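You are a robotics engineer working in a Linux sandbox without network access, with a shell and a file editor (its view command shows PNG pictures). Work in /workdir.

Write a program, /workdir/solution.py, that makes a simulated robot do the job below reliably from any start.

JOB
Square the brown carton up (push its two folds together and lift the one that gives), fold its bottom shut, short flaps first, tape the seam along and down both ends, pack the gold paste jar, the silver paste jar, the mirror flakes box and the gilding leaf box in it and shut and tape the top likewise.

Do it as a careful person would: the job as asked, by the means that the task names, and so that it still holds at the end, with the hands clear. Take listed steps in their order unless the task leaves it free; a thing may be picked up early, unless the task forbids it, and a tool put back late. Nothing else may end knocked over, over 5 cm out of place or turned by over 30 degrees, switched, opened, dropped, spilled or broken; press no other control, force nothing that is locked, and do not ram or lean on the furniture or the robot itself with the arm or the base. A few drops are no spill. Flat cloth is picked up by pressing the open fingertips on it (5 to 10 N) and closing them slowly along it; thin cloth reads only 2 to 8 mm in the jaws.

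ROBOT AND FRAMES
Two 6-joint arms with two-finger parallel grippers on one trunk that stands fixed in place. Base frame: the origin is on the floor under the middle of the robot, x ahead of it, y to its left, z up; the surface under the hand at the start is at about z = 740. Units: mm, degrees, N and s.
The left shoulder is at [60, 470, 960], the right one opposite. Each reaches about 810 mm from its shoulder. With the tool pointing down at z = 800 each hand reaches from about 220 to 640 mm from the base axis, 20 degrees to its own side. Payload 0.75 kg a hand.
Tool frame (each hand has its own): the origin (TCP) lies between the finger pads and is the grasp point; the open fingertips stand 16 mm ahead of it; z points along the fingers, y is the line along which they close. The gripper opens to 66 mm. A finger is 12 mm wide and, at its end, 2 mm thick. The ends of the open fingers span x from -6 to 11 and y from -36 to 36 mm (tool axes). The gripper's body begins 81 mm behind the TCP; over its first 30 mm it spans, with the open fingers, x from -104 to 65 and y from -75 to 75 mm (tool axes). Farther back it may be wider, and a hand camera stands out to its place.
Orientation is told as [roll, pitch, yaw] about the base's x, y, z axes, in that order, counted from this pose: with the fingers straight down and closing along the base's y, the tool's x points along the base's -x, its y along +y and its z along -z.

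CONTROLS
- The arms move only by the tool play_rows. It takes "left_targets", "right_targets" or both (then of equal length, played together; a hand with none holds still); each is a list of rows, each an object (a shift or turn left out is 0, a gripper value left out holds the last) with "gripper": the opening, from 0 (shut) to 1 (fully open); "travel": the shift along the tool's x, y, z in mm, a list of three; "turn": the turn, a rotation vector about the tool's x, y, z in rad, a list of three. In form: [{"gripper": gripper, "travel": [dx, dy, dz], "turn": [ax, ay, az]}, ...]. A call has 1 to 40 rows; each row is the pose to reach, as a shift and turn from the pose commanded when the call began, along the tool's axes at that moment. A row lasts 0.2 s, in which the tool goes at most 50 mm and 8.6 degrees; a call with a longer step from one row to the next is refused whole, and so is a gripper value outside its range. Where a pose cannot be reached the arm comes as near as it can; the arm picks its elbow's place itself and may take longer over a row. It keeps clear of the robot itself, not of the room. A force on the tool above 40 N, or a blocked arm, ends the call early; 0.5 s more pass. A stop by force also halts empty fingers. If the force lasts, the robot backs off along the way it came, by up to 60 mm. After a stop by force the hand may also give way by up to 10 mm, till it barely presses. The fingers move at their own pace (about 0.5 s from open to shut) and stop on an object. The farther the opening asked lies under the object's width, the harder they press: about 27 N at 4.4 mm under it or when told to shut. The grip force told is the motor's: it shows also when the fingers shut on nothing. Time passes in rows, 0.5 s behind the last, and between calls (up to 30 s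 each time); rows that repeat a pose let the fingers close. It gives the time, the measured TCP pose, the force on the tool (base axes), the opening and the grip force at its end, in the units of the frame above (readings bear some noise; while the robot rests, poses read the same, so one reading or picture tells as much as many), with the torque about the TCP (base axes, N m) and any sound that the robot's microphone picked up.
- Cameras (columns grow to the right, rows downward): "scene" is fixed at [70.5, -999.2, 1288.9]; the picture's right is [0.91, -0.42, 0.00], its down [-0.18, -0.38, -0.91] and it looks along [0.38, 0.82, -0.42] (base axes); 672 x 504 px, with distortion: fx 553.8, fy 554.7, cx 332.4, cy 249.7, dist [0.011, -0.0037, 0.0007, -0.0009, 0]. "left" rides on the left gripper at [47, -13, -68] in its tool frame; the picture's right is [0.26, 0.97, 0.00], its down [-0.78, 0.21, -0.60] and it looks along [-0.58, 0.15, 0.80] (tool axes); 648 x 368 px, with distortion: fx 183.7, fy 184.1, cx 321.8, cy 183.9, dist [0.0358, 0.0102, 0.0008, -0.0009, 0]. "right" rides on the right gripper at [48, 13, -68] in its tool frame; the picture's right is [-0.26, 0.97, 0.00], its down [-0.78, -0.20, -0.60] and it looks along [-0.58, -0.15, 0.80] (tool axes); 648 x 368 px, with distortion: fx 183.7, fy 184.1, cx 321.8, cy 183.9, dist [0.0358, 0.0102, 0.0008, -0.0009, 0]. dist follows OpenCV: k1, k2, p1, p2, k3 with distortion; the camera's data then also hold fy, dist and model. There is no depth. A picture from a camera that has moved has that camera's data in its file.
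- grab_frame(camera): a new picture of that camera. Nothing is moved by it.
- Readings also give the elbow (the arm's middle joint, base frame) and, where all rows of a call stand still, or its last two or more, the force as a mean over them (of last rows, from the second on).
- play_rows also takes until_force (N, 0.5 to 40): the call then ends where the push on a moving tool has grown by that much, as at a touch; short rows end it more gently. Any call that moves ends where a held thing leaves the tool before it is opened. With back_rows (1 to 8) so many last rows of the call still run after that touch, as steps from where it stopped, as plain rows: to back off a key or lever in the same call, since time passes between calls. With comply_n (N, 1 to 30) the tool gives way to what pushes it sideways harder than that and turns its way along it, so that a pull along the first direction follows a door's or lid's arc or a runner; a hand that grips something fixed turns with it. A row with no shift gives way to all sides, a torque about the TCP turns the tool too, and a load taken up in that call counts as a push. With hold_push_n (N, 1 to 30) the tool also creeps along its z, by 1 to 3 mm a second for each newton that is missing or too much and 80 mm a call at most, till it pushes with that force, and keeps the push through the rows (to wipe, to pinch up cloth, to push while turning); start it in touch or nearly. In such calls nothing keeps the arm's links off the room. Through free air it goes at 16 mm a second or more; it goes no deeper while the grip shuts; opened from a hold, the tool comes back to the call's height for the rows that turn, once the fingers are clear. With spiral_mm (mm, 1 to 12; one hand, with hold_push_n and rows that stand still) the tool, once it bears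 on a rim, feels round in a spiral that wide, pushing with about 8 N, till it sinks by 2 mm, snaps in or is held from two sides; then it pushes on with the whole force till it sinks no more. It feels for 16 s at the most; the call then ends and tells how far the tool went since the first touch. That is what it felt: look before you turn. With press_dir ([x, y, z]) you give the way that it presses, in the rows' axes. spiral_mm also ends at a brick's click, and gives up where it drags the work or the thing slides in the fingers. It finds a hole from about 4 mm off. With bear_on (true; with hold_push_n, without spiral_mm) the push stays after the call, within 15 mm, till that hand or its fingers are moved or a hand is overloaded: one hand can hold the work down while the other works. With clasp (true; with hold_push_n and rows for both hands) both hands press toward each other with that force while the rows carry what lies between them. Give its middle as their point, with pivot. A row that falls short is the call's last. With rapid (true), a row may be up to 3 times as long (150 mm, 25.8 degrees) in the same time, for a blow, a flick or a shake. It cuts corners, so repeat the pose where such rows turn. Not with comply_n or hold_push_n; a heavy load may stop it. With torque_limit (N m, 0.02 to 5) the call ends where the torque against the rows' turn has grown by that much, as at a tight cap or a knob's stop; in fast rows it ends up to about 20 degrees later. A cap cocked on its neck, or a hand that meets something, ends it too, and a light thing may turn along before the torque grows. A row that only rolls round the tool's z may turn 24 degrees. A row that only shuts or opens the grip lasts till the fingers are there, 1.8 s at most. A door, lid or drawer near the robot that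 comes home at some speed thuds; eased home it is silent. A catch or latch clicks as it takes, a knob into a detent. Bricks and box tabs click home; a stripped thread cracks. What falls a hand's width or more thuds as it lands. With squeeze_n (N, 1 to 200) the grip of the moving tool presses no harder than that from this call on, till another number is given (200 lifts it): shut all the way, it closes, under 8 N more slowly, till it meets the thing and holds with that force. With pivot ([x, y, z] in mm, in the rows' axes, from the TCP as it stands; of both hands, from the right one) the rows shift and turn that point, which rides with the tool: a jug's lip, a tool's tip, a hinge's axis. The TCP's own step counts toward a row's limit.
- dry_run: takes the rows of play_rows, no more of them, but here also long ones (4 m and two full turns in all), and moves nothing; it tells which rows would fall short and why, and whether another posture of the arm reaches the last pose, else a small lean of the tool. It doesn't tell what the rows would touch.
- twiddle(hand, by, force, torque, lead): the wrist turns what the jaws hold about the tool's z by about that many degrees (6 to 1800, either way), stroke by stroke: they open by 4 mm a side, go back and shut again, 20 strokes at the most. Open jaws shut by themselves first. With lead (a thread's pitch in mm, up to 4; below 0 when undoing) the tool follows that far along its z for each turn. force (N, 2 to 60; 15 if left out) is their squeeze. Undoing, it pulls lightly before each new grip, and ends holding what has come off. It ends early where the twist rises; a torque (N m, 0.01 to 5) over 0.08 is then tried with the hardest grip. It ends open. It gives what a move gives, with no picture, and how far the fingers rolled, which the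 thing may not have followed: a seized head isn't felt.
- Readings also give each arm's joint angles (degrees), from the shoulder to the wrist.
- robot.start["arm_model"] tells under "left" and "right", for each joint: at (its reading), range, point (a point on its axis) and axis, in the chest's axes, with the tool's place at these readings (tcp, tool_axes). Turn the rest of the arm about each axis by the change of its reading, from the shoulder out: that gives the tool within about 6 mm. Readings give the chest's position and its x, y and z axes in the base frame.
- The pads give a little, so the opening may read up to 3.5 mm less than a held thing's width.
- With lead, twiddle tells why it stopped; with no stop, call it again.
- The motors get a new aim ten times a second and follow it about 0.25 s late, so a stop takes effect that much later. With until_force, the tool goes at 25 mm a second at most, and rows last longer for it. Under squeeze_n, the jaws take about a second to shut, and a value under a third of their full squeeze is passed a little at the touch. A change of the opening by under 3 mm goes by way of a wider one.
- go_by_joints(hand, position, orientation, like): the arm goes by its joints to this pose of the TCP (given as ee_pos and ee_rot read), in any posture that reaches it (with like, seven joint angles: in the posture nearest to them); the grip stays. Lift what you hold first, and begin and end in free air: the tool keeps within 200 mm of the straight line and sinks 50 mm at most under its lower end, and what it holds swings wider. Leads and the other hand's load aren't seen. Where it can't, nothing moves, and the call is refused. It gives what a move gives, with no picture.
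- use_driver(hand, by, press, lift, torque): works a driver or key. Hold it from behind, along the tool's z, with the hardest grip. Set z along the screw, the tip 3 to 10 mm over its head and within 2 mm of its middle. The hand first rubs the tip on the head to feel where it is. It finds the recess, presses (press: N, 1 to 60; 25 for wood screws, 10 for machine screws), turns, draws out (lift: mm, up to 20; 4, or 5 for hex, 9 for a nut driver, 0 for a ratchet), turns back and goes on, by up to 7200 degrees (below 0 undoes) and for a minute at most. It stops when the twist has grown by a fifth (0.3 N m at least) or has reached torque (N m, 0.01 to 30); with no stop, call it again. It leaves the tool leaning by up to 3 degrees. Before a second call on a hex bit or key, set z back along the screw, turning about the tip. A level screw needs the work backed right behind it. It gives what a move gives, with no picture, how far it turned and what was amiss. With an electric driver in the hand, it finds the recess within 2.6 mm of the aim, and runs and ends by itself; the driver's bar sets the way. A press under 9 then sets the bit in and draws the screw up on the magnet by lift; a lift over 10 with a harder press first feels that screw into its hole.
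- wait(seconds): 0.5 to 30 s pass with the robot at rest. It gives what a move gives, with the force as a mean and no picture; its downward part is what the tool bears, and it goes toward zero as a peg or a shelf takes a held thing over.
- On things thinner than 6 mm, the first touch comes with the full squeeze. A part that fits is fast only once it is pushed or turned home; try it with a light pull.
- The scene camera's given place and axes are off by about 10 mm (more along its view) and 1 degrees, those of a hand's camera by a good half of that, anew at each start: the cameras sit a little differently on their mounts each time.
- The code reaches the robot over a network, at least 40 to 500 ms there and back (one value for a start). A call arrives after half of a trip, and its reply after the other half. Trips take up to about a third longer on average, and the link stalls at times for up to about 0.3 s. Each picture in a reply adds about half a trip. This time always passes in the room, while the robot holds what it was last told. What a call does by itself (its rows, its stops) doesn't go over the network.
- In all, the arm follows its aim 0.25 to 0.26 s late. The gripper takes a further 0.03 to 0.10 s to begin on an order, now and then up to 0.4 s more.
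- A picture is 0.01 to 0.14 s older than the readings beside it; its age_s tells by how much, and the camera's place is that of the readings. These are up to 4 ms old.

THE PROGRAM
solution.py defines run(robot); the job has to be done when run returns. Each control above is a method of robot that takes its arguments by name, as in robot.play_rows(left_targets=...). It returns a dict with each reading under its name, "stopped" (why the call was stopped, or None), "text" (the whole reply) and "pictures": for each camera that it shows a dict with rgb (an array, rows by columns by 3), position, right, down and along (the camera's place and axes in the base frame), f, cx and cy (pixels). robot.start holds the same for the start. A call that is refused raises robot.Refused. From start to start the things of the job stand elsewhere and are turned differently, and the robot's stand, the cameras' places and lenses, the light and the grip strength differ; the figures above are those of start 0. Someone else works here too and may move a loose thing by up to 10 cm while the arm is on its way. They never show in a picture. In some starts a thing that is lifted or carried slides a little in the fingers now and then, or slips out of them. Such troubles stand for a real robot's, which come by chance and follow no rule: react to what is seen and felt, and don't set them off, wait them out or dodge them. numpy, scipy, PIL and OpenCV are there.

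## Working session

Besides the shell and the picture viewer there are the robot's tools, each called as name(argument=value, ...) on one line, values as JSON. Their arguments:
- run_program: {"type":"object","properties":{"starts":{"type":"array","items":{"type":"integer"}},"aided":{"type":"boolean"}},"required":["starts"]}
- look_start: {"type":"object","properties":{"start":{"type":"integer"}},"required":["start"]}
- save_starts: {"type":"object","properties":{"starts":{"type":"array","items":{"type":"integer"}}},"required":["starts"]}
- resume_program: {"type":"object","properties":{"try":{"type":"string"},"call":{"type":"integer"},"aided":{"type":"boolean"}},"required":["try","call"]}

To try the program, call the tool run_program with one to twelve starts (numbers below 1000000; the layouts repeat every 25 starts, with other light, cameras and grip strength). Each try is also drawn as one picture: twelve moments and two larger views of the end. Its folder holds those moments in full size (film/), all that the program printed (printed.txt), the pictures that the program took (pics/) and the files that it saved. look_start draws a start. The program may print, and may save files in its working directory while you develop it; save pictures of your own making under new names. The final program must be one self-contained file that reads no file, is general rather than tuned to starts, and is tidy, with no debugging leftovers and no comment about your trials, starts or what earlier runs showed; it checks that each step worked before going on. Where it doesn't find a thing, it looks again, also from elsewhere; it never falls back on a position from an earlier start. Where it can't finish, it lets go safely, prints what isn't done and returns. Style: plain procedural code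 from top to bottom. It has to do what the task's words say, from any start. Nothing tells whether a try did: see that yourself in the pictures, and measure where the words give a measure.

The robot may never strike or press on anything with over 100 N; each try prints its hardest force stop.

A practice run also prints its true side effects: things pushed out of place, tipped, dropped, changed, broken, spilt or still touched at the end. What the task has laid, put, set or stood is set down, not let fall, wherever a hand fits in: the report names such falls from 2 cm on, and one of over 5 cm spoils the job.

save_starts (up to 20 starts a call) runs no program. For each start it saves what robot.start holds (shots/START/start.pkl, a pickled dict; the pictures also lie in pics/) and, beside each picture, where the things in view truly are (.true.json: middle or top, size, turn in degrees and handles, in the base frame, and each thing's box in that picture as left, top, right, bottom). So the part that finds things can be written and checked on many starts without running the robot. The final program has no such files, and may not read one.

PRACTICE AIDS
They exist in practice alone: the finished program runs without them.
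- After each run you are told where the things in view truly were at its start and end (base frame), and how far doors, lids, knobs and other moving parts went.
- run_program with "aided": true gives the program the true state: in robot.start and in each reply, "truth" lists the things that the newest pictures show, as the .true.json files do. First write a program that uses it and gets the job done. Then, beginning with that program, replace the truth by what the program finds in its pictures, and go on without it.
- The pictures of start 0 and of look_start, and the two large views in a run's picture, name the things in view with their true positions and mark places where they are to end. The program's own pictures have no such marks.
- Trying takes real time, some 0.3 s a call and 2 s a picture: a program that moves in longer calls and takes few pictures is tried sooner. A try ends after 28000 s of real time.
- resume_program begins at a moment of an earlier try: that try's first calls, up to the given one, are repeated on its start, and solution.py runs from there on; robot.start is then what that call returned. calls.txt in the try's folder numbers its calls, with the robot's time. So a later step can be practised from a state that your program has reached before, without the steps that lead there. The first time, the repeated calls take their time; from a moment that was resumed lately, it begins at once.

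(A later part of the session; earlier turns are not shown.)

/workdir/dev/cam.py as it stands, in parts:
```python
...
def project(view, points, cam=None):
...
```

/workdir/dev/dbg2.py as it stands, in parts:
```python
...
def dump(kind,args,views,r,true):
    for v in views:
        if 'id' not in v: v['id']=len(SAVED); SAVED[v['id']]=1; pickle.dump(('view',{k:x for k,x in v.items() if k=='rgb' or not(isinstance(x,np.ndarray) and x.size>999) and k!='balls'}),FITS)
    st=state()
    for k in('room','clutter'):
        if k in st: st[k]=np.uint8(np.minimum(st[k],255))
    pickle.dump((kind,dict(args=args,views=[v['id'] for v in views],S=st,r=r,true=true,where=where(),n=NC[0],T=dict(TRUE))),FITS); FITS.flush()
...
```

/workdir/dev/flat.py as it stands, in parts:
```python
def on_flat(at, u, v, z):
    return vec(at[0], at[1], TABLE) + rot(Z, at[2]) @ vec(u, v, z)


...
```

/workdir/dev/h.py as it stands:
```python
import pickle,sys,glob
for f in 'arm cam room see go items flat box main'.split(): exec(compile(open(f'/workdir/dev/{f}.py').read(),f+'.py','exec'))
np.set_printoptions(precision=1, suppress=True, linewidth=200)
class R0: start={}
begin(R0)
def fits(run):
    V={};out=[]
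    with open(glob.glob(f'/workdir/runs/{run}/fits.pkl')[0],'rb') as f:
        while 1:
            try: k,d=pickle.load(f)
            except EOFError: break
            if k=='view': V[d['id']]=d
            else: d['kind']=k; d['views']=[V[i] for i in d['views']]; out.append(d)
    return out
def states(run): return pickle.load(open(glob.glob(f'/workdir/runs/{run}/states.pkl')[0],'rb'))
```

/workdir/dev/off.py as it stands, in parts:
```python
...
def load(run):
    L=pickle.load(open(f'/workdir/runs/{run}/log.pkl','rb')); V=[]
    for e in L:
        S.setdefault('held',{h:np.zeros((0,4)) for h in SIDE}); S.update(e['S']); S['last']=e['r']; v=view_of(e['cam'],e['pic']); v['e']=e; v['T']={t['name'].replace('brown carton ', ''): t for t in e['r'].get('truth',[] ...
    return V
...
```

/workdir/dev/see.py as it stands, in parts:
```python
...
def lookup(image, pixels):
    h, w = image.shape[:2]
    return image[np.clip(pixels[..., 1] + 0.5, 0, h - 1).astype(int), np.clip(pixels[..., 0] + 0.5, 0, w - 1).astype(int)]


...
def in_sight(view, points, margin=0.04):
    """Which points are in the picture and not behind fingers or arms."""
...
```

View /workdir/v/a.png

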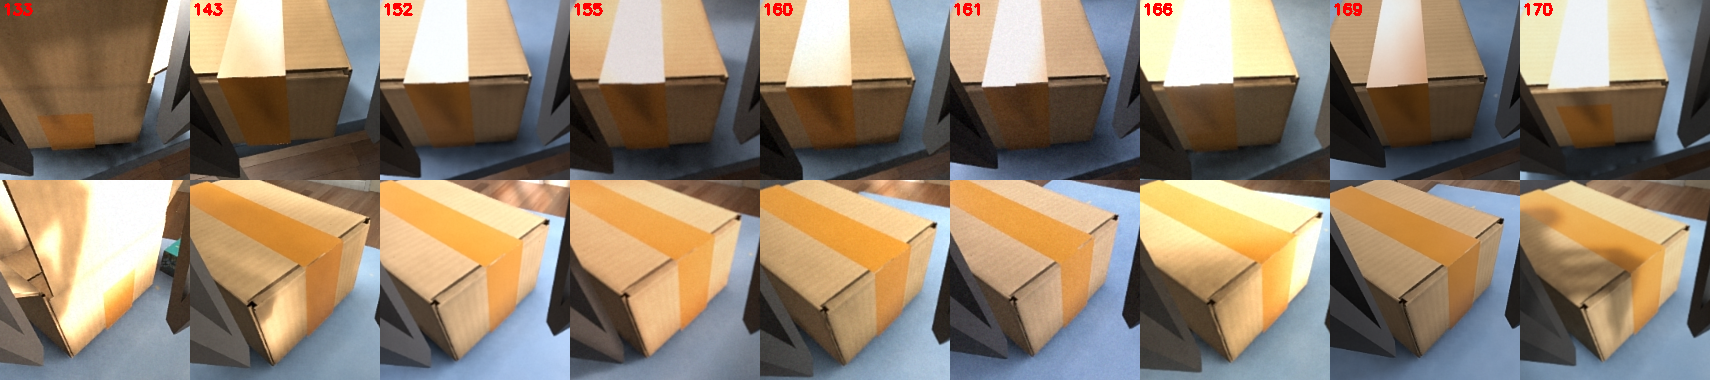

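View /workdir/v/a.png

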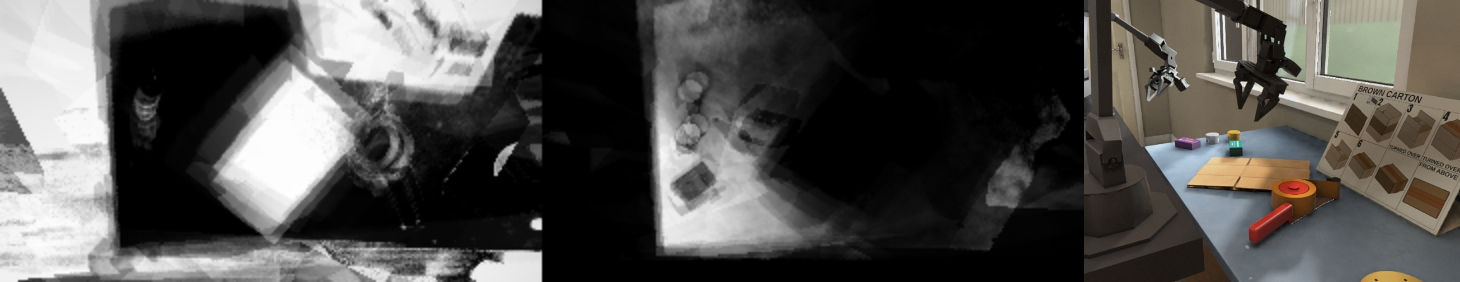

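```bash
cd /workdir/dev; cat > t22.py <<'E'
import os; os.environ['OMP_NUM_THREADS']=os.environ['OPENBLAS_NUM_THREADS']='1'
exec(open('h.py').read())
def cal(d):
    V={}
    with open(d+'/fits.pkl','rb') as f:
        while 1:
            try: k,x=pickle.load(f)
            except EOFError: return
            if k=='view': V[x['id']]=x
            elif k=='cal': return [V[i] for i in x['views']],x['true'],x['T']
            else: return
ALL={}
for d in sorted(glob.glob('/workdir/runs/0[4-6]*')):
    if os.path.exists(d+'/fits.pkl'):
        c=cal(d)
        if c and c[1].any(): ALL[int(d.split('start')[1])]=d
if __name__=='__main__':
  pickle.dump(ALL,open('/workdir/v/allcal.pkl','wb')); rows=[]
  for n,d in ALL.items():
    views,t,_=cal(d); r=[]
    inside=np.array([on_flat(t,u,v,8) for u in range(-60,200,10) for v in range(-80,81,10)])
    ring=np.array([on_flat(t,u,v,0) for u in range(-200,340,10) for v in range(-220,221,10) if max(abs(u-70)-170,abs(v)-116)>40]); ring=ring[(ring[:,0]>300)&(ring[:,1]<120)]
    for cam in 'left','right','scene':
        for P in ring,inside:
            px=np.vstack([lookup(cv2.blur(v['rgb'],(3,3)),project(v,P))[in_sight(v,P)] for v in views if v['name']==cam]).astype(float); px=px[px.max(1)<245]
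            R,G,B=px.T; L=R+G+B+30; r+=[np.median((R-B)/L),np.median((G-(R+B)/2)/L),np.median(L)/1000]
    rows.append([n]+list(1000*np.array(r)))
  rows=np.array(rows); np.set_printoptions(precision=0); print(len(rows))
  print(np.nanpercentile(rows[:,1:],[0,10,50,90,100],0)); print(rows[rows[:,0]==176][:,1:]); pickle.dump(rows,open('/workdir/v/cast.pkl','wb'))
  a=rows[:,1:].reshape(-1,6); a=a[np.isfinite(a).all(1)]; np.set_printoptions(precision=2); print(np.corrcoef(a.T)); print(a.std(0),(a[:,3]-a[:,0]).std(),(a[:,4]-a[:,1]).std())
E
python3 t22.py 2>&1 | tail -20
```

```text
54
[[-141.  -13.  328.   -4.   -4.  346. -124.  -17.  337.  118.   -5.  342. -153.  -17.  328.  109.   -4.  386.]
 [-115.   -7.  394.  135.    0.  433. -110.   -8.  391.  135.   -1.  436. -117.  -10.  361.  127.    1.  400.]
 [ -81.   -3.  445.  164.    6.  506.  -81.   -3.  461.  170.    5.  506.  -78.   -3.  428.  166.    6.  491.]
 [ -57.    1.  511.  191.   10.  569.  -49.    2.  531.  200.   12.  563.  -10.    2.  492.  189.   13.  567.]
 [ -30.    8.  551.  223.   15.  604.    7.    6.  576.  240.   17.  609.  340.    6.  559.  228.   25.  596.]]
[[-37.   5. 479. 196.   6. 558.   7.   0. 389. 240.  -2. 488. -52.   2. 346. 192.   8. 528.]]
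[[ 1.    0.02 -0.2   0.32 -0.01  0.02]
 [ 0.02  1.   -0.06  0.35  0.48 -0.05]
 [-0.2  -0.06  1.   -0.28 -0.01  0.65]
 [ 0.32  0.35 -0.28  1.   -0.3  -0.22]
 [-0.01  0.48 -0.01 -0.3   1.    0.03]
 [ 0.02 -0.05  0.65 -0.22  0.03  1.  ]]
[47.51  4.27 54.07 27.54  4.78 56.56] 46.69729838545831 4.621281926791023
```

```bash
cd /workdir/dev; ls; wc -l arm.py cam.py room.py see.py go.py items.py flat.py box.py main.py; cat mk2.sh; cat see.py
```

```text
a1.py
a10.py
a11.py
a12.py
a13.py
a2.py
a3.py
a4.py
a5.py
a6.py
a7.py
a8.py
a9.py
arm.py
box.py
cam.py
crop.py
dbg.py
dbg2.py
e1.py
e10.py
e11.py
e12.py
e13.py
e14.py
e15.py
e16.py
e17.py
e18.py
e19.py
e2.py
e20.py
e21.py
e22.py
e23.py
e24.py
e25.py
e26.py
e27.py
e28.py
e29.py
e3.py
e30.py
e31.py
e32.py
e33.py
e34.py
e4.py
e5.py
e6.py
e7.py
e8.py
e9.py
ed.py
ends.py
flat.py
g1.py
go.py
h.py
hm.py
items.py
kin.py
lay.py
lib0.py
main.py
mk.sh
mk2.sh
mock.py
mock2.py
mont.py
o.sh
off.py
old
p1.py
p2.py
p3.py
p4.py
p5.py
p6.py
p7.py
p8.py
rd.py
room.py
see.py
t1.py
t10.py
t11.py
t12.py
t13.py
t14.py
t15.py
t16.py
t17.py
t18.py
t19.py
t2.py
t20.py
t21.py
t22.py
t3.py
t4.py
t5.py
t6.py
t7.py
t8.py
t9.py
tp.py
tp.sh
tq.py
tr.sh
tr2.py
tw.py
vis0.py
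vo.py
x1.py
  314 arm.py
   46 cam.py
  133 room.py
  315 see.py
  215 go.py
  201 items.py
  207 flat.py
  474 box.py
   46 main.py
 1951 total
#!/bin/bash
# mk2.sh [LAST step] [RETRY] [resume run] [resume call] ; "final" builds the clean file
cd /workdir/dev; cat arm.py cam.py room.py see.py go.py items.py flat.py box.py main.py > ../solution.py
if [ "$1" != final ]; then
echo "LAST=${1:-99}; RETRY=${2:-0}; INSPECT=${3:-0}" >> ../solution.py; cat dbg2.py >> ../solution.py; fi
mkdir -p /tmp/mock; cd /tmp/mock; python3 -c "exec(open('/workdir/solution.py').read())" && python3 -m pyflakes /workdir/solution.py 2>/dev/null | head; wc -l /workdir/solution.py


def ramp(x, a, b):
    return np.clip((x - a) / (b - a), 0, 1)


def likeness(view, name):
    """For each pixel, how much its colour is that of the named thing. A thing's name with "+" also takes its glare."""
    if "table" not in view:
        r, g, b = np.moveaxis(cv2.GaussianBlur(view["rgb"].astype(np.float32), (0, 0), 0.7), -1, 0)
        light = r + g + b + 30
        warm, green, burnt = (r - b) / light, (g - (r + b) / 2) / light, ramp(np.maximum(r, b), 240, 250)
        table = ramp(-warm, 0.02, 0.06) * np.maximum(ramp(np.abs(green), 0.035, 0.018), burnt)
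        around = lambda a: cv2.blur(a * table, (61, 61)) / (cv2.blur(table, (61, 61)) + 0.01)
        paler = ramp(warm / np.minimum(around(warm), -0.02), 0.8, 0.55) * ramp(light / (around(light) + 1), 0.75, 0.95)
        view.update({"table": np.maximum(table, burnt * ramp(warm, 0.02, 0)),
                     "carton": ramp(warm, 0.01, 0.08) * ramp(green, -0.03, -0.012) * np.maximum(ramp(green - 0.08 * warm, 0.035, 0.02), burnt),
                     "handle": ramp(warm, 0.08, 0.2) * ramp(-green, 0.04, 0.09),
                     "roll": ramp(warm, 0.1, 0.24),
                     "gold paste jar": ramp(warm, 0.01, 0.08) * np.interp(green - 0.08 * warm, [-0.03, -0.01, 0.008, 0.025], [0, 0.55, 0.6, 1]),
                     "silver paste jar": paler * ramp(warm, 0.06, 0.03) * ramp(np.abs(green), 0.022, 0.012),
                     "mirror flakes box": ramp(-warm, 0.02, 0.06) * ramp(green - 0.02 * burnt, 0.012, 0.03),
                     "gilding leaf box": ramp(-green, 0.02, 0.045) * ramp(warm, 0.1, 0.05), "glare": paler})
    if name not in view:
        view[name] = np.maximum(view[name[:-1]], view["glare"] * (1 - view["carton"] * ("gold" not in name)))
    return view[name]


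def lookup(image, pixels):
    h, w = image.shape[:2]
    return image[np.clip(pixels[..., 1] + 0.5, 0, h - 1).astype(int), np.clip(pixels[..., 0] + 0.5, 0, w - 1).astype(int)]


def cone(eye, points):
    """The corners on a convex part's outline as seen from the eye, and the inward normals of the planes through them."""
    d = points - eye
    c = d @ frame(unit(d).mean(0), vec(0.6, 0.7, 0.3))
    ring = cv2.convexHull((c[:, :2] / np.maximum(c[:, 2:], 1)).astype(np.float32), returnPoints=False)[:, 0]
    return ring, unit(np.cross(d[ring], d[np.roll(ring, -1)]))


def in_sight(view, points, margin=0.04):
    """Which points are in the picture and not behind fingers or arms."""
    cam = camera(view)
    d = unit(points - cam[0])
    seen = in_picture(view, project(view, points, cam)) & (d @ cam[1][:, 2] > 0.3)
    if view["name"] in SIDE:
        p, R = pose_at(view["name"], view["q"] + S["offset"][view["name"]])
        finger = np.array([(x, view["width"] / 2 + y, z) for xs, ys, z in (((-2, 9), (0, 2), 16), ((-28, 28), (3, 28), -45),
                                                                           ((-28, 0), (3, 28), -70)) for x in xs for y in ys])
        for side in -1, 1:
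            seen &= (d @ cone(cam[0], p + (finger * (1, side, 1)) @ R.T)[1].T < -margin).any(-1)
    if "balls" not in view:
        balls = [arm_balls(h, q + S["offset"][h], opening, view.get("held")) for h, (q, opening) in view["arms"].items()]
        view["balls"] = [np.concatenate(b) for b in zip(*balls)]
    centres, radii = view["balls"][0] - cam[0], view["balls"][1] + 4
    ahead = np.clip(d @ centres.T, 0, np.linalg.norm(points - cam[0], axis=-1, keepdims=True))
    return seen & ((centres**2).sum(1) - 2 * ahead * (d @ centres.T) + ahead**2 > radii**2).all(-1)


def outline(view, parts):
    """Points on the parts' visible outline: their weights on the parts' corners, outward normals in the picture, and names."""
    cam, points = camera(view), np.vstack([p for _, p in parts])
    cones = [cone(cam[0], p) for _, p in parts]
    firsts = np.cumsum([0] + [len(p) for _, p in parts])
    rows = []
    for k, (ring, normals) in enumerate(cones):
        i, j = firsts[k] + ring, firsts[k] + np.roll(ring, -1)
        run = np.r_[0, np.cumsum(np.linalg.norm(unit(points[i] - cam[0]) - unit(points[j] - cam[0]), axis=1))]
        step = max(4 / view["f"], run[-1] / 40)
        at = np.interp(np.arange(step / 2, run[-1], step), run, np.arange(len(run)))
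        e = at.astype(int)
        rows.append(np.c_[i[e], j[e], at - e, -normals[e], 0 * e + k])
    rows = np.vstack(rows)
    (i, j), t, out, owner = rows[:, :2].T.astype(int), rows[:, 2], rows[:, 3:6], rows[:, 6].astype(int)
    weights = np.eye(len(points))[i] * (1 - t[:, None]) + np.eye(len(points))[j] * t[:, None]
    spots, names = weights @ points, np.array([n for n, _ in parts])[owner]
    keep, far = in_sight(view, spots), np.linalg.norm(spots - cam[0], axis=1)
    for (name, part), (_, normals) in zip(parts, cones):
        matters = (names == name) | (np.linalg.norm(part.mean(0) - cam[0]) < far)
        for px in 0.3, 2, 4:
            keep &= ~(matters & ((unit(spots - cam[0]) + out * px / view["f"]) @ normals.T > 0).all(1))
    here = project(view, spots, cam)
    normal = unit((project(view, spots + 0.2 * unit(points[j] - points[i]), cam) - here)[:, ::-1] * (1, -1))
    keep &= names != "other"
    return weights[keep], normal[keep], names[keep]


def linearise(shape, x, views):
    """For each view: the outline's pixels, how they change with x, their normals and names."""
    lines = [outline(view, shape(x)) for view in views]
    pixels = []
    for dx in np.vstack([np.eye(len(x)) * 0.05, 0 * x]):
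        points = np.vstack([p for _, p in shape(x + dx)])
        pixels.append([project(view, line[0] @ points) for view, line in zip(views, lines)])
    return [(p[-1], np.stack([(q - p[-1]) / 0.05 for q in p[:-1]], -1)) + line[1:] for p, line in zip(zip(*pixels), lines)]


def likeness_at(view, names, pixels):
    values = np.zeros(pixels.shape[:-1], np.float32)
    for name in set(names):
        values[names == name] = lookup(likeness(view, name), pixels[names == name])
    return values


def search(shape, x0, sigma, views, rounds=7, tries=400):
    """Coarse fit: draw values round x0 and home in on those that put the things' colours inside the outline only."""
    random, x, spread = np.random.default_rng(0), x0, np.diag(sigma**2.0)
    for k in range(rounds):
        dx = random.multivariate_normal(0 * x0, spread, tries)
        score = -(((x + dx - x0) / sigma)**2).sum(1) / 2
        for view, (pixels, J, normals, names) in zip(views, linearise(shape, x, views)):
            moved = pixels[:, None] + np.swapaxes(J @ dx.T, 1, 2)
            for px in (4, 10) if k < rounds / 2 else (2, 5):
                score += (likeness_at(view, names, moved - px * normals[:, None])
                          * (1 - likeness_at(view, names, moved + px * normals[:, None]))).sum(0)
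        best = dx[np.argsort(-score)[:tries // 14]]
        x, spread = x + best.mean(0), 0.75 * np.cov(best.T) + 0.25 * spread
    return x


def edge_offsets(view, pixels, normals, names, reach):
    """How far along its normal each outline point is from the edge in the picture, and whether one was found."""
    s = np.arange(-reach - 4, reach + 4.1, 0.5)
    line = pixels[:, None] + s[:, None] * normals[:, None]
    like = likeness_at(view, names, line)
    step = correlate1d(like, np.r_[[1] * 6, 0, 0, 0, [-1] * 6] / 6, axis=1, mode="nearest")
    across = normals[:, None, ::-1] * (1, -1)
    colour = sum(cv2.remap(view["rgb"].astype(np.float32), (line + t * across).astype(np.float32), None, cv2.INTER_LINEAR) for t in (-1, 0, 1))
    slope = np.linalg.norm(gaussian_filter1d(colour / 3, 1.2, axis=1, order=1), axis=2)
    slope_peak = (slope >= np.roll(slope, 1, 1)) & (slope >= np.roll(slope, -1, 1)) & (np.abs(s) <= reach)
    k = np.clip((slope_peak * np.sqrt(slope) * np.maximum(step, 0)**2 * np.exp(-(s / reach)**2)).argmax(1), 1, len(s) - 2)
    n = np.arange(len(k))
    a, b, c = slope[n, k - 1], slope[n, k], slope[n, k + 1]
    return s[k] + 0.25 * np.clip((c - a) / (2 * b - a - c + 1e-6), -1, 1), slope_peak[n, k] & (step[n, k] > 0.35)


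def refine(shape, x, x0, sigma, views, reaches=(6, 3, 2.5)):
    """Fine fit to the edges in the pictures. Gives the values, and the share of the first thing's outline that was found;
    an edge is only missed where the table is behind it."""
    for reach in reaches:
        rows = []
        for view, (pixels, J, normals, names) in zip(views, linearise(shape, x, views)):
            if len(pixels):
                due = lookup(S["room"], cell_of(on_level(view, pixels, TABLE))) * (rays(view, pixels)[:, 2] < 0) > 10
                rows.append((np.einsum("ij,ijk->ik", normals, J), *edge_offsets(view, pixels, normals, names, reach), due, names))
        if not rows:
            return x, 0.0
        A, miss, found, due, names = map(np.concatenate, zip(*rows))
        dx = 0 * x
        for scale in np.geomspace(reach / 2, 0.5, 6):
            w = found / (1 + ((miss - A @ dx) / scale)**2)
            dx = np.linalg.solve((A.T * w) @ A + np.diag(sigma**-2.0), (A.T * w) @ miss + (x0 - x) / sigma**2)
        x = x + dx
    own = names == shape(x)[0][0]
    good = own & found & (np.abs(miss - A @ dx) < 1.5)
    return x, good.sum() / ((good | own & due).sum() + 3)


def fit(shape, x0, sigma, views, rounds=4):
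    return refine(shape, search(shape, x0, sigma, views, rounds, 50 * rounds), x0, 2 * sigma, views, (5, 3, 2.5))


ARM_SIGMA = vec(1, 1, 1, 3, 3, 3, 6, 6, 6, 0.7, 0.7, 0.7, 5, 5, 5, 1, 1, 1)


def set_arm(hand, x):
    R = rot(x[15:18], 1)
    S["offset"][hand], S["mount"][hand], S["base"][hand] = x[:6], x[6:12], (shoulder(hand) - R @ shoulder(hand) + x[12:15], R)


def carton_parts(boxes):
    return [("carton", corners(box)) for box in boxes]


def flat_boxes(at):
    return panels(lying(*at, 2.2), 2.2)


CELL = 5
GRID = np.stack(np.meshgrid(np.arange(150, 851.0, CELL), np.arange(-850, 501.0, CELL), [0], indexing="ij"), -1)[:, :, 0]


def cell_of(points):
    return (points[..., 1::-1] - GRID[0, 0, 1::-1]) / CELL


def plan_view(views, name, z, cells=GRID):
    """The likeness on a level over the table, averaged over the views that see each cell; near, steep views count most."""
    total, count, points = 0, 0.02, cells + (TABLE + z) * Z
    for view in views:
        d = camera(view)[0] - points
        weight = in_sight(view, points) * np.maximum(unit(d)[..., 2], 0)**3
        total, count = total + weight * lookup(likeness(view, name), project(view, points)), count + weight
    return (total / count).astype(np.float32)


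def matches(terms, yaws, bias=0, count=1):
    """The places and turns at which the stamps (functions of x and y) add up highest over their maps."""
    span = np.arange(-62, 63) * CELL
    x, y = np.meshgrid(span, span, indexing="ij")
    scores, found = [], []
    for yaw in yaws:
        c, s = cs(yaw)
        kernels = [(m, stamp(c * x + s * y, c * y - s * x).astype(np.float32)) for m, stamp in terms]
        scores.append(bias + sum(cv2.filter2D(m, -1, k / k.sum(), borderType=cv2.BORDER_CONSTANT) for m, k in kernels))
    score, turn = np.max(scores, 0), np.argmax(scores, 0)
    for _ in range(count):
        cell = np.unravel_index(score.argmax(), score.shape)
        found.append(vec(*GRID[cell][:2], yaws[turn[cell]]))
        score[np.linalg.norm(GRID - GRID[cell], axis=-1) < 50] = -99
    return found


def oblong(x0, y0, a, b, rim=0):
    """A stamp: a rectangle, or the rim round it."""
    def inside(x, y):
        out = np.maximum(np.abs(x - x0) - a, np.abs(y - y0) - b)
        return (out > 5) & (out < 5 + rim) if rim else out < 0
    return inside


def spot_flat(views):
    brown, blue = plan_view(views, "carton", 8), plan_view(views, "table", 0)
    return matches([(brown - blue, oblong(70, 0, 170, 116)), (blue, oblong(70, 0, 170, 116, 35))], range(-180, 0, 6))[0]


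def right_way_round(flat, views):
    """The flat's outline is the same after a half turn; the dark slots between its upper flaps are not."""
    ways = [flat, np.r_[flat[:2] + 140 * vec(*cs(flat[2])), wrap(flat[2] + 180)]]
    dark = [0, 0]
    for k, (x, y, yaw) in enumerate(ways):
        points = vec(x, y, TABLE + 10) + np.array([[(u, v, 0) for u in range(28, 53)] for v in (-100, -80, -60, 60, 80, 100)]) @ rot(Z, yaw).T
        for view in views:
            red = lookup(view["rgb"], project(view, points))[..., 0] + 9.0
            dark[k] += (in_sight(view, points).all(1) * (1 - red.min(1) / np.median(red, 1))).sum()
    return ways[int(np.argmax(dark))]


def fit_item(name, at, views):
    """An item's place and turn from a guess, and the share of its outline that bears this out."""
    others = [("other", item_points(n, a)) for n, a in S["items"].items() if n != name]
    fits = []
    for colour in name + "+", name:
        fits.append(fit(lambda x: [(colour, item_points(name, x, "silver" in name))] + others, at, vec(12, 12, 14), views))
        if fits[-1][1] > 0.6:
            break
    return max(fits, key=lambda f: f[1])


def spot_item(name, views):
    a, b, high = ITEMS[name] / (2, 2, 1)
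    own = plan_view(views, name, high if "silver" in name else 0.6 * high)
    taken = on_table(S["carton"]) + [item_box(n, at) for n, at in S["items"].items() if n != name]
    bias = -1.0 * ((S["room"] < 15) | (plan_gap(GRID, taken) < 15))
    if "clutter" in S:
        bias -= 3 * ramp(np.linalg.norm(GRID[..., :2] - S["items"][name][:2], axis=-1), 130, 500) + 0.5 * (S["clutter"] < 10)
    blue = plan_view(views, "table", high)
    terms = [(2 * np.sqrt(own) - blue, oblong(0, 0, a - 4, b - 4)), (2 * blue - own, oblong(0, 0, a, b, 20))]
    guesses = matches(terms, range(0, 180, 15 if "box" in name else 180), bias, 1 if "box" in name else 4)
    if "box" in name:
        guesses = [guesses[0] + (0, 0, turn) for turn in (0, 45, 90, 135)]
    fits = [(at, share * (plan_gap(at, taken) > 12)) for at, share in (fit_item(name, guess, views) for guess in guesses)]
    return max(fits, key=lambda f: f[1] + lookup(np.sqrt(cv2.blur(own, (7, 7)) + 1e-6) + np.maximum(bias, -1) / 3, cell_of(f[0])))


def fit_gun(at, views):
    return fit(lambda x: gun_parts(gun_on_table(x)), at, vec(10, 10, 4), views)


def spot_gun(views):
    red = plan_view(views, "handle", 35)
    terms = [(2 * red, oblong(-88, -17, 65, 11)), (red, oblong(36, 8, 25, 25)), (plan_view(views, "roll", 35), oblong(36, 8, 45, 45))]
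    return fit_gun(matches(terms, range(-180, 180, 8), -1.0 * (S["room"] < 50))[0], views)


def map_table(views):
    """For each cell, how far it is inside the table's edge."""
    blue = cv2.morphologyEx(np.uint8(plan_view(views, "table", 0) > 0.6), cv2.MORPH_OPEN, np.ones((3, 3)))
    _, labels, stats, _ = cv2.connectedComponentsWithStats(blue * np.uint8(GRID[..., 0] > 185))
    cells = np.argwhere((stats[labels, 4] > 500) & (labels > 0))[:, ::-1].astype(np.int32)
    return CELL * cv2.distanceTransform(cv2.fillConvexPoly(0 * blue, cv2.convexHull(cells), 1), cv2.DIST_L2, 5)


def map_clutter(views, known):
    """For each cell, how far it is from whatever else stands on the table."""
    other = (plan_view(views, "table", 0) < 0.12) & (S["room"] > 15) & (plan_gap(GRID, known) > 15)
    return CELL * cv2.distanceTransform(1 - cv2.morphologyEx(np.uint8(other), cv2.MORPH_OPEN, np.ones((6, 6))), cv2.DIST_L2, 5).clip(0, 99)


def calibrate(views):
    """Find how the arms and cameras truly sit, and where the flat carton lies, from its outline in all views."""
    flat, S["room"] = spot_flat(views), map_table(views)
    arms = []
    for hand in SIDE:
        def one(x):
            set_arm(hand, x)
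            return carton_parts(flat_boxes(x[18:]))
        own, x0, sigma = [v for v in views if v["name"] == hand], np.r_[np.zeros(18), flat], np.r_[ARM_SIGMA, 25, 25, 6]
        arms.append(refine(one, search(one, x0, sigma, own, 9), x0, sigma, own, (10, 6, 4))[0])

    def both(x):
        set_arm("left", x[:18])
        set_arm("right", x[18:36])
        return carton_parts(flat_boxes(x[36:]))
    x, sigma, near = np.r_[arms[0][:18], arms[1]], np.r_[ARM_SIGMA, ARM_SIGMA, 99, 99, 99], [v for v in views if v["name"] in SIDE]
    for reaches in (12, 6, 3), (5, 3, 2.5):
        x[36:] = right_way_round(x[36:], near)
        x, share = refine(both, x, np.r_[np.zeros(36), x[36:]], sigma, near, reaches)

    def scene(seat):
        S["mount"]["scene"] = seat
        return carton_parts(flat_boxes(x[36:]))
    fit(scene, np.zeros(6), vec(8, 8, 8, 0.8, 0.8, 0.8), [v for v in views if v["name"] == "scene"], 7)
    return x[36:], share
```

```bash
cd /workdir/dev; cat arm.py cam.py room.py
```

```text
from contextlib import suppress
from functools import partial
from itertools import islice, product

import cv2
import numpy as np
from scipy.ndimage import correlate1d, gaussian_filter1d
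from scipy.optimize import least_squares
from scipy.spatial.transform import Rotation as Rot

X, Y, Z = np.eye(3)
TABLE = 740.0
SIDE = {"left": -1, "right": 1}
DOWN = np.diag([-1.0, 1.0, -1.0])
FLANGE = np.array([[0, 0, 1.0], [0, 1, 0], [-1, 0, 0]])
HAND = 199.744
Q_MIN = np.array([-175, -104, 2, -175, -105, -175.0])
Q_MAX = np.array([175, 70, 178, 175, 126, 175.0])
# How far the servos give, in degrees per N m, and the dead band of their friction.
GIVE = np.array([0.3, 0.185, 0.12, 0.6, 0.3, 0.6])
STICK = np.array([0.13, 0.55, 0.42, 0.1, 0.2, 0.15])
STICK_LOAD = np.array([0, 0.08, 0, 0, 0, 0])
NOTHING = np.zeros((0, 4))

S = {}


class Trouble(Exception):
    pass


def vec(*a):
    return np.array(a, float)


def unit(v):
    return np.asarray(v, float) / (np.linalg.norm(v, axis=-1, keepdims=True) + 1e-12)


def cs(deg):
    return np.cos(np.radians(deg)), np.sin(np.radians(deg))


def rot(axis, deg):
    return cv2.Rodrigues(np.asarray(axis, float) * np.radians(deg))[0]


def turn_of(R):
    return Rot.from_matrix(R).as_rotvec(degrees=True)


def wrap(a, period=360):
    return (a + period / 2) % period - period / 2


def frame(z, y):
    """Tool axes with the fingers along z and closing as nearly along y as can be."""
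    z = unit(z)
    y = unit(y - z * (z @ y))
    return np.column_stack([np.cross(y, z), y, z])


def compose(a, b):
    return a[0] + a[1] @ b[0], a[1] @ b[1]


def inverse(a):
    return -a[1].T @ a[0], a[1].T


def nudge(a, x):
    return a[0] + x[:3], rot(x[3:6], 1) @ a[1]


def between(a, b, t):
    return a[0] + (b[0] - a[0]) * t, a[1] @ rot(turn_of(a[1].T @ b[1]), t)


def shoulder(hand):
    return vec(60, -470 * SIDE[hand], 960)


def chain(hand, q):
    """Tool pose, elbow, wrist and joint axes at the joint angles q."""
    s = SIDE[hand]
    R = rot(Z, s * q[0]) @ rot(Y, q[1])
    elbow = shoulder(hand) + R @ vec(59.55, 0, 300)
    R = R @ rot(Y, q[2] - 90)
    wrist = elbow + 300 * R[:, 0]
    axes = [s * Z, R[:, 1], R[:, 1], s * R[:, 0]]
    R = R @ rot(X, s * q[3]) @ rot(Y, q[4])
    axes += [R[:, 1], s * R[:, 0]]
    R = R @ rot(X, s * q[5])
    return (wrist + HAND * R[:, 0], R @ FLANGE), elbow, wrist, np.array(axes)


def fk(hand, q):
    return chain(hand, q)[0]


def weight_torque(hand, q):
    (p, R), elbow, wrist, axes = chain(hand, q)
    base = shoulder(hand)
    kg, at = S["load"][hand]
    parts = [(0.79, base + 0.74 * (elbow - base), 2), (0.74, elbow + 0.57 * (wrist - elbow), 3),
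             (0.81, p + R @ vec(-20, 0, -110), 6), (kg, p + R @ at, 6)]
    joints = np.array([base, base, elbow, wrist, wrist, wrist])
    torque = np.zeros(6)
    for mass, c, n in parts:
        arm = c - joints[:n]
        torque[:n] += mass * 9.81e-3 * (arm[:, 0] * axes[:n, 1] - arm[:, 1] * axes[:n, 0])
    return torque


def ik(hand, pose, near=None):
    """Joint angles for a tool pose (elbow up), or None where it is out of reach."""
    s = SIDE[hand]
    w = pose[0] - HAND * pose[1][:, 2] - shoulder(hand)
    d, upper = np.linalg.norm(w), np.hypot(59.55, 300)
    if not 20 < d < upper + 300:
        return None
    waist, rise = np.degrees([np.arctan2(w[1], w[0]), np.arcsin(w[2] / d)])
    q1 = 90 - rise - np.degrees(np.arccos((upper**2 + d * d - 300**2) / (2 * upper * d)) + np.arctan2(59.55, 300))
    dip = np.degrees(np.arccos((300**2 + d * d - upper**2) / (600 * d))) - rise
    M = (rot(Z, waist) @ rot(Y, dip)).T @ pose[1] @ FLANGE.T
    a, b, c = np.degrees([np.arctan2(M[1, 0], -M[2, 0]), np.arccos(np.clip(M[0, 0], -1, 1)), np.arctan2(M[0, 1], M[0, 2])])
    ways = [vec(s * waist, q1, dip - q1 + 90, wrap(s * a + f), k * b, wrap(s * c + f)) for f, k in ((0, 1), (180, -1))]
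    return ways[0] if near is None else min(ways, key=lambda q: np.abs(q - near).sum())


def read_pose(hand):
    r = S["last"]
    return vec(*r[hand + "_ee_pos"]), Rot.from_euler("xyz", r[hand + "_ee_rot"], degrees=True).as_matrix() @ DOWN


def read_joints(hand):
    told = np.delete(vec(*S["last"][hand + "_joint angles"]), 2)
    fine = ik(hand, read_pose(hand), told)
    return fine if fine is not None and np.abs(fine - told).max() < 0.5 else told


def true_joints(hand):
    return read_joints(hand) + S["offset"][hand]


def pose_at(hand, q):
    return compose(S["base"][hand], fk(hand, q))


def joints_for(hand, pose, near=None):
    return ik(hand, compose(inverse(S["base"][hand]), pose), near)


def tool(hand):
    return pose_at(hand, true_joints(hand))


def aim(hand):
    return pose_at(hand, S["aim"][hand])


def width(hand):
    return S["last"][hand + "_gripper_width"]


def resend(hand):
    p, R = S["sent"][hand]
    S["last"] = S["robot"].go_by_joints(hand=hand, position=p.tolist(), like=S["last"][hand + "_joint angles"],
                                        orientation=Rot.from_matrix(R @ DOWN).as_euler("xyz", degrees=True).tolist())


def resync(hand):
    """Take the place where the arm stands as its aim, and tell it so."""
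    for key in "lean", "trim":
        S[key][hand] = np.zeros(6)
    S["aim"][hand] = true_joints(hand)
    S["sent"][hand] = command(hand, S["aim"][hand], np.zeros(3))
    resend(hand)


def begin(robot):
    S.clear()
    S.update(robot=robot, last=robot.start, sent={}, aim={}, lean={}, trim={}, push={}, grip={h: 1.0 for h in SIDE},
             offset={h: np.zeros(6) for h in SIDE}, mount={h: np.zeros(6) for h in ("left", "right", "scene")},
             load={h: (0.0, np.zeros(3)) for h in SIDE}, held={h: NOTHING for h in SIDE},
             base={h: (np.zeros(3), np.eye(3)) for h in SIDE}, point={h: np.zeros(3) for h in SIDE},
             holds={h: None for h in SIDE}, items={}, packed={}, maybe=[], faint=[])


def push_torque(hand, q, force):
    (p, R), elbow, wrist, axes = chain(hand, q)
    return np.cross(axes, p + R @ S["point"][hand] - np.array([shoulder(hand)] * 2 + [elbow] + [wrist] * 3)) @ force / 1000


def command(hand, q, force, eased=False):
    """The pose to ask for so that the soft, sticky joints come to rest at q and push with this force."""
    S["lean"][hand] = np.clip(S["lean"][hand] + (q - S["aim"][hand]) / 0.12, -1, 1)
    S["aim"][hand], S["push"][hand] = q, force
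    torque = push_torque(hand, q, force) - weight_torque(hand, q)
    ahead = S["lean"][hand] * (STICK + STICK_LOAD * np.abs(torque)) * (not eased)
    return fk(hand, q - S["offset"][hand] + GIVE * torque + ahead + S["trim"][hand])


def steps(a, b, mm, deg):
    return max(np.linalg.norm(b[0] - a[0]) / mm, np.linalg.norm(turn_of(a[1].T @ b[1])) / deg)


def send(poses):
    """Play rows that lead through these poses. Gives the reason if the call was stopped."""
    rows = {}
    for h in poses:
        moves = [compose(inverse(S["sent"][h]), pose) for pose in poses[h]]
        rows[h + "_targets"] = [{"gripper": S["grip"][h], "travel": p.tolist(), "turn": np.radians(turn_of(R)).tolist()} for p, R in moves]
    S["last"] = S["robot"].play_rows(**rows)
    S["sent"].update({h: poses[h][-1] for h in poses})
    S["heard"] += str(S["last"].get("heard"))
    return S["last"]["stopped"]


def pace(hand, a, b):
    """The rows that a joint step takes; a stretched or laden arm goes slowly."""
    laden = S["load"][hand][0] > 0
    return max(abs(b[1] - a[1]) / 2.4, abs(b[2] - a[2]) / 4.5) * (laden or min(a[2], b[2]) < 50)


def play(paths, grip=None, push=None):
    """Play joint paths while the pushes change evenly. Friction in the joints reads as force, and a stop comes from how
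    much that reading changes within a call, so a strained arm is eased in a call of its own first."""
    S["heard"] = ""
    strained = [h for h in paths if np.linalg.norm(S["last"][h + "_contact_force"] + S["push"][h]) > 14]
    why = strained and send({h: [command(h, S["aim"][h], S["push"][h], True)] for h in strained})
    S["grip"].update(grip or {})
    count = max(map(len, paths.values()))
    paths = {h: np.array(path + path[-1:] * (count - len(path))) for h, path in paths.items()}
    push = {h: (push or {}).get(h, S["push"][h]) for h in paths}
    forces = {h: np.linspace(S["push"][h], push[h], count + 1) for h in paths}
    asked = {h: [S["sent"][h]] for h in paths}
    for k in range(count):
        n = max(pace(h, S["aim"][h], paths[h][k]) for h in paths)
        new = {h: command(h, paths[h][k], forces[h][k + 1]) for h in paths}
        n = int(max(n, *(steps(asked[h][-1], new[h], 49, 8.4) for h in paths))) + 1
        for h in paths:
            asked[h] += [between(asked[h][-1], new[h], (i + 1) / n) for i in range(n)]
    for first in range(1, len(asked[h]), 40):
        why = why or send({h: asked[h][first:first + 40] for h in paths})
    if not why and any(steps(tool(h), aim(h), 45, 14) > 1 for h in paths):
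        why = "a hand didn't get where it was sent"
    if why:
        for h in SIDE:
            (resync if h in paths else resend)(h)
        if "left the tool" not in why or any(S["holds"].values()):
            raise Trouble(why)
        k = np.argmin(sum(np.abs(paths[h] - S["aim"][h]).sum(1) for h in paths))
        play({h: list(paths[h][k:]) for h in paths}, push=push)


def solve(hand, poses, q=None):
    q = S["aim"][hand] if q is None else q
    path = []
    for pose in poses:
        q, before = joints_for(hand, pose, q), q
        if q is None or (q < Q_MIN + 1).any() or (q > Q_MAX - 1).any() or np.abs(q - before).max() > 45:
            raise Trouble(f"the {hand} hand can't reach {np.round(pose[0])}")
        path.append(q)
    return path


def move(goals, mm=30, deg=7, grip=None, push=None):
    """Straight moves of one or both hands, at mm and deg a row."""
    n = int(max(steps(aim(h), g, mm, deg) for h, g in goals.items())) + 1
    play({h: solve(h, [between(aim(h), g, (k + 1) / n) for k in range(n)]) for h, g in goals.items()}, grip, push)


def swing_path(hand, goal, q0):
    """Joint path through free air: the wrist turns by its joints while the fingertips keep to a line."""
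    q1, p0 = joints_for(hand, goal), pose_at(hand, q0)[0]
    if q1 is None:
        raise Trouble(f"the {hand} hand can't reach {np.round(goal[0])}")
    n = int(max(np.abs(q1 - q0).max() / 7.5, np.linalg.norm(goal[0] - p0) / 42)) + 1
    path = []
    for t in np.arange(1, n + 1) / n:
        q = q0 + (q1 - q0) * t
        low = p0[2] + (goal[0][2] - p0[2]) * t - pose_at(hand, q)[0][2]
        reach = np.linalg.norm((fk(hand, q)[0] - shoulder(hand))[:2])
        q[1] -= np.degrees(max(low, 0) / reach)
        path.append(q)
    return path


def swing(goals, grip=None):
    play({h: swing_path(h, g, S["aim"][h]) for h, g in goals.items()}, grip)


def hold(hands, rows=1, grip=None, push=None):
    play({h: [S["aim"][h]] * rows for h in hands}, grip, push)


def jaws(hand, opening):
    hold([hand], 2, {hand: opening})
    return width(hand)


def settle(*hands, within=1.5):
    """In free air: creep on until the hands are where they were sent."""
    for _ in range(3):
        off = [h for h in hands if np.linalg.norm(tool(h)[0] - aim(h)[0]) > within]
        if not off:
            return
        for h in off:
            miss = S["aim"][h] - true_joints(h)
            stuck = miss * S["lean"][h] > 0
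            S["trim"][h] = np.clip(np.where(stuck, S["trim"][h] + 0.8 * miss, 0.5 * S["trim"][h] + 0.3 * miss), -1.5, 1.5)
            S["lean"][h] = np.where(np.abs(miss) > 0.08, np.sign(miss), S["lean"][h])
        hold(off)


def told_camera(pic):
    U, _, V = np.linalg.svd(np.column_stack([pic["right"], pic["down"], pic["along"]]))
    return vec(*pic["position"]), U @ V


def view_of(name, pic):
    view = dict(pic, name=name, seat=told_camera(pic), arms={h: (read_joints(h), width(h)) for h in SIDE})
    if name in SIDE:
        view["seat"] = compose(inverse(read_pose(name)), view["seat"])
        view["q"], view["width"] = view["arms"].pop(name)
    return view


def camera(view):
    name = view["name"]
    seat = nudge(view["seat"], S["mount"][name])
    return compose(pose_at(name, view["q"] + S["offset"][name]), seat) if name in SIDE else seat


def project(view, points, cam=None):
    p, R = cam or camera(view)
    c = (np.asarray(points, float) - p) @ R
    x, y = np.moveaxis(c[..., :2] / np.maximum(c[..., 2:], 1e-3), -1, 0)
    k1, k2, p1, p2 = view["dist"][:4]
    r = np.minimum(x * x + y * y, 9)
    x, y = np.clip(x, -9, 9), np.clip(y, -9, 9)
    d = 1 + k1 * r + k2 * r * r
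    return np.stack([view["f"] * (x * d + 2 * p1 * x * y + p2 * (r + 2 * x * x)) + view["cx"],
                     view["fy"] * (y * d + p1 * (r + 2 * y * y) + 2 * p2 * x * y) + view["cy"]], -1)


def rays(view, pixels):
    K = np.array([[view["f"], 0, view["cx"]], [0, view["fy"], view["cy"]], [0, 0, 1]])
    xy = cv2.undistortPointsIter(np.asarray(pixels, float).reshape(-1, 1, 2), K, vec(*view["dist"]), None, None, (3, 30, 1e-5))
    return np.c_[xy[:, 0], np.ones(len(xy))] @ camera(view)[1].T


def on_level(view, pixels, z):
    d, p = rays(view, pixels), camera(view)[0]
    return p + d * ((z - p[2]) / d[:, 2:])


def in_picture(view, pixels, margin=3):
    return ((pixels > margin) & (pixels < vec(*view["rgb"].shape[1::-1]) - 1 - margin)).all(-1)


def hand_balls(hand, opening):
    """Balls (x, y, z, radius in the tool's frame) that cover the hand; the first twelve are the fingers."""
    fingers = [(x, s * (opening / 2 + y), z, r) for x, y, z, r in ((3.5, 2, 11, 5), (2, 5, -5, 10), (-10, 12, -25, 11), (10, 12, -25, 11),
                                                                  (-16, 16, -48, 14), (16, 16, -48, 14)) for s in (-1, 1)]
    bar = [(x, y, -85, 16) for x in (-10, 10) for y in (-63, -38, -13, 13, 38, 63)]
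    return np.array(fingers + bar + [(54, 13 * SIDE[hand], -82, 13), (33, 13 * SIDE[hand], -84, 9), (-92, 0, -113, 30),
                                     (-52, 0, -125, 20), (-8, 0, -120, 34), (0, 0, -155, 38), (0, 0, -200, 36)])


def arm_balls(hand, q, opening, held=None):
    pose, elbow, wrist, _ = chain(hand, q)
    balls = np.vstack([hand_balls(hand, opening), (held or S["held"])[hand]])
    t = np.arange(1, 7)[:, None] / 6
    points = np.vstack([pose[0] + balls[:, :3] @ pose[1].T, wrist + t * (elbow - wrist), elbow + t[:4] * (shoulder(hand) - elbow)])
    return S["base"][hand][0] + points @ S["base"][hand][1].T, np.r_[balls[:, 3], [36] * 10]


def box_distance(points, box):
    p, R, half = box
    d = np.abs((points - p) @ R) - half
    return np.linalg.norm(np.maximum(d, 0), axis=-1) + np.minimum(d.max(-1), 0)


def clearance(hand, path, boxes, opening=66, first=0):
    """The least gap between the arm on this path and the boxes, leaving out the first balls."""
    balls = [arm_balls(hand, q, opening) for q in path]
    points = np.array([p[first:] for p, _ in balls])
    return min([(box_distance(points, box) - balls[0][1][first:]).min() for box in boxes] + [999])


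def arm_gap(paths, opening=66):
    gaps = []
    for k in range(max(map(len, paths.values()))):
        (a, ra), (b, rb) = [arm_balls(h, paths[h][min(k, len(paths[h]) - 1)], opening) for h in SIDE]
        gaps.append((np.linalg.norm(a[:, None] - b, axis=2) - ra[:, None] - rb).min())
    return min(gaps)


def ease(path):
    """Degrees that a joint path keeps from the joints' ends, the stretched elbow and the straight wrist."""
    q = np.array(path)
    return min((q - Q_MIN).min(), (Q_MAX - q).min(), (q[:, 2].min() - 20) / 2, np.abs(q[:, 4]).min() - 6)


def trace(hand, poses, q=None):
    """The joint path through these poses, or None where the arm can't follow them."""
    path = []
    for pose in poses:
        q = joints_for(hand, pose, q)
        if q is None or (path and np.abs(q - path[-1]).max() > 25):
            return None
        path.append(q)
    return path


TABLE_TOP = (vec(500, 0, TABLE - 100), np.eye(3), vec(1000, 2000, 100))
STAND = (vec(-120, 0, 733), np.eye(3), vec(300, 605, 100))
BOARD, FLAP = 3.4, 72
CORNERS = np.array([(x, y, z) for x in (-1, 1) for y in (-1, 1) for z in (-1, 1)])
ITEMS = {"gold paste jar": vec(52, 52, 36), "silver paste jar": vec(52, 52, 36),
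         "mirror flakes box": vec(80, 46, 34), "gilding leaf box": vec(85, 50, 28)}
ROLLER, GUN_GRIP = vec(141.5, -51, 0), vec(-56, -17, 0)


def corners(box):
    return box[0] + (CORNERS * box[2]) @ box[1].T


def block(pose, middle, half):
    return pose[0] + pose[1] @ middle, pose[1], vec(*half)


def drum(box):
    ring = [(*cs(a), z) for a in range(0, 360, 15) for z in (-1, 1)]
    return box[0] + (ring * box[2]) @ box[1].T


def panels(C, wall=90, bends=(0,) * 8):
    """The carton's walls and flaps as boxes. C's x runs along the seam and its z toward the end whose flaps are the
    first four bends: the short ones at -x and +x, then the long ones at -y and +y."""
    c, s = cs(wall)
    walls = [(-100 * X, vec(-s, -c, 0), 70, 41.6), (100 * X, vec(s, c, 0), 70, 41.6),
             (vec(70 * c, -70 * s, 0), -Y, 100, 45.5), (vec(-70 * c, 70 * s, 0), Y, 100, 45.5)]
    boxes = []
    for k, (middle, out, half, high) in enumerate(walls):
        middle, along = middle + out * BOARD / 2, vec(out[1], -out[0], 0)
        boxes.append((middle, np.column_stack([along, out, Z]), vec(half + 1, BOARD / 2, high + 1)))
        for end, bend in (1, bends[k]), (-1, bends[k + 4]):
            R = rot(along, end * bend) @ np.column_stack([along, out, Z])
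            boxes.append((middle + end * (high * Z + FLAP / 2 * R[:, 2]), R, vec(half - 3, BOARD / 2, FLAP / 2)))
    return [compose(C, box) + box[2:] for box in boxes]


def lying(x, y, yaw, wall):
    """The carton's pose as it lies on a long wall with its middle at x, y; z is toward the top flaps."""
    c, s = cs(wall)
    return compose((vec(x, y, TABLE), rot(Z, yaw)), (vec(70 * c, 0, BOARD + 70 * s), rot(X, -90)))


def item_box(name, at):
    return vec(at[0], at[1], TABLE + ITEMS[name][2] / 2), rot(Z, at[2]), ITEMS[name] / 2


def item_points(name, at, top_only=False):
    points = (drum if "jar" in name else corners)(item_box(name, at))
    return points[1::2] if top_only else points


def gun_on_table(at):
    return vec(at[0], at[1], TABLE + 29), rot(Z, at[2])


def gun_boxes(G):
    return [block(G, vec(-88, -17, 0), (65, 11, 17)), block(G, vec(36.5, 8.5, 0), (54, 54, 25)), block(G, vec(110, -40, 0), (44, 24, 29))]


def on_table(boxes):
    return [box for box in boxes if corners(box)[:, 2].min() < TABLE + 45]


def plan_gap(points, boxes):
    """How far points are from the boxes, seen from above."""
    gaps = [np.full(points.shape[:-1], 999.0)]
    for box in boxes:
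        (x, y), size, yaw = cv2.minAreaRect(corners(box)[:, :2].astype(np.float32))
        gaps.append(box_distance(points, (vec(x, y, 0), rot(Z, yaw), vec(*size, 9999) / 2)))
    return np.min(gaps, 0)


def gun_parts(G):
    return [("handle", corners(gun_boxes(G)[0])), ("roll", drum(gun_boxes(G)[1]))]
```

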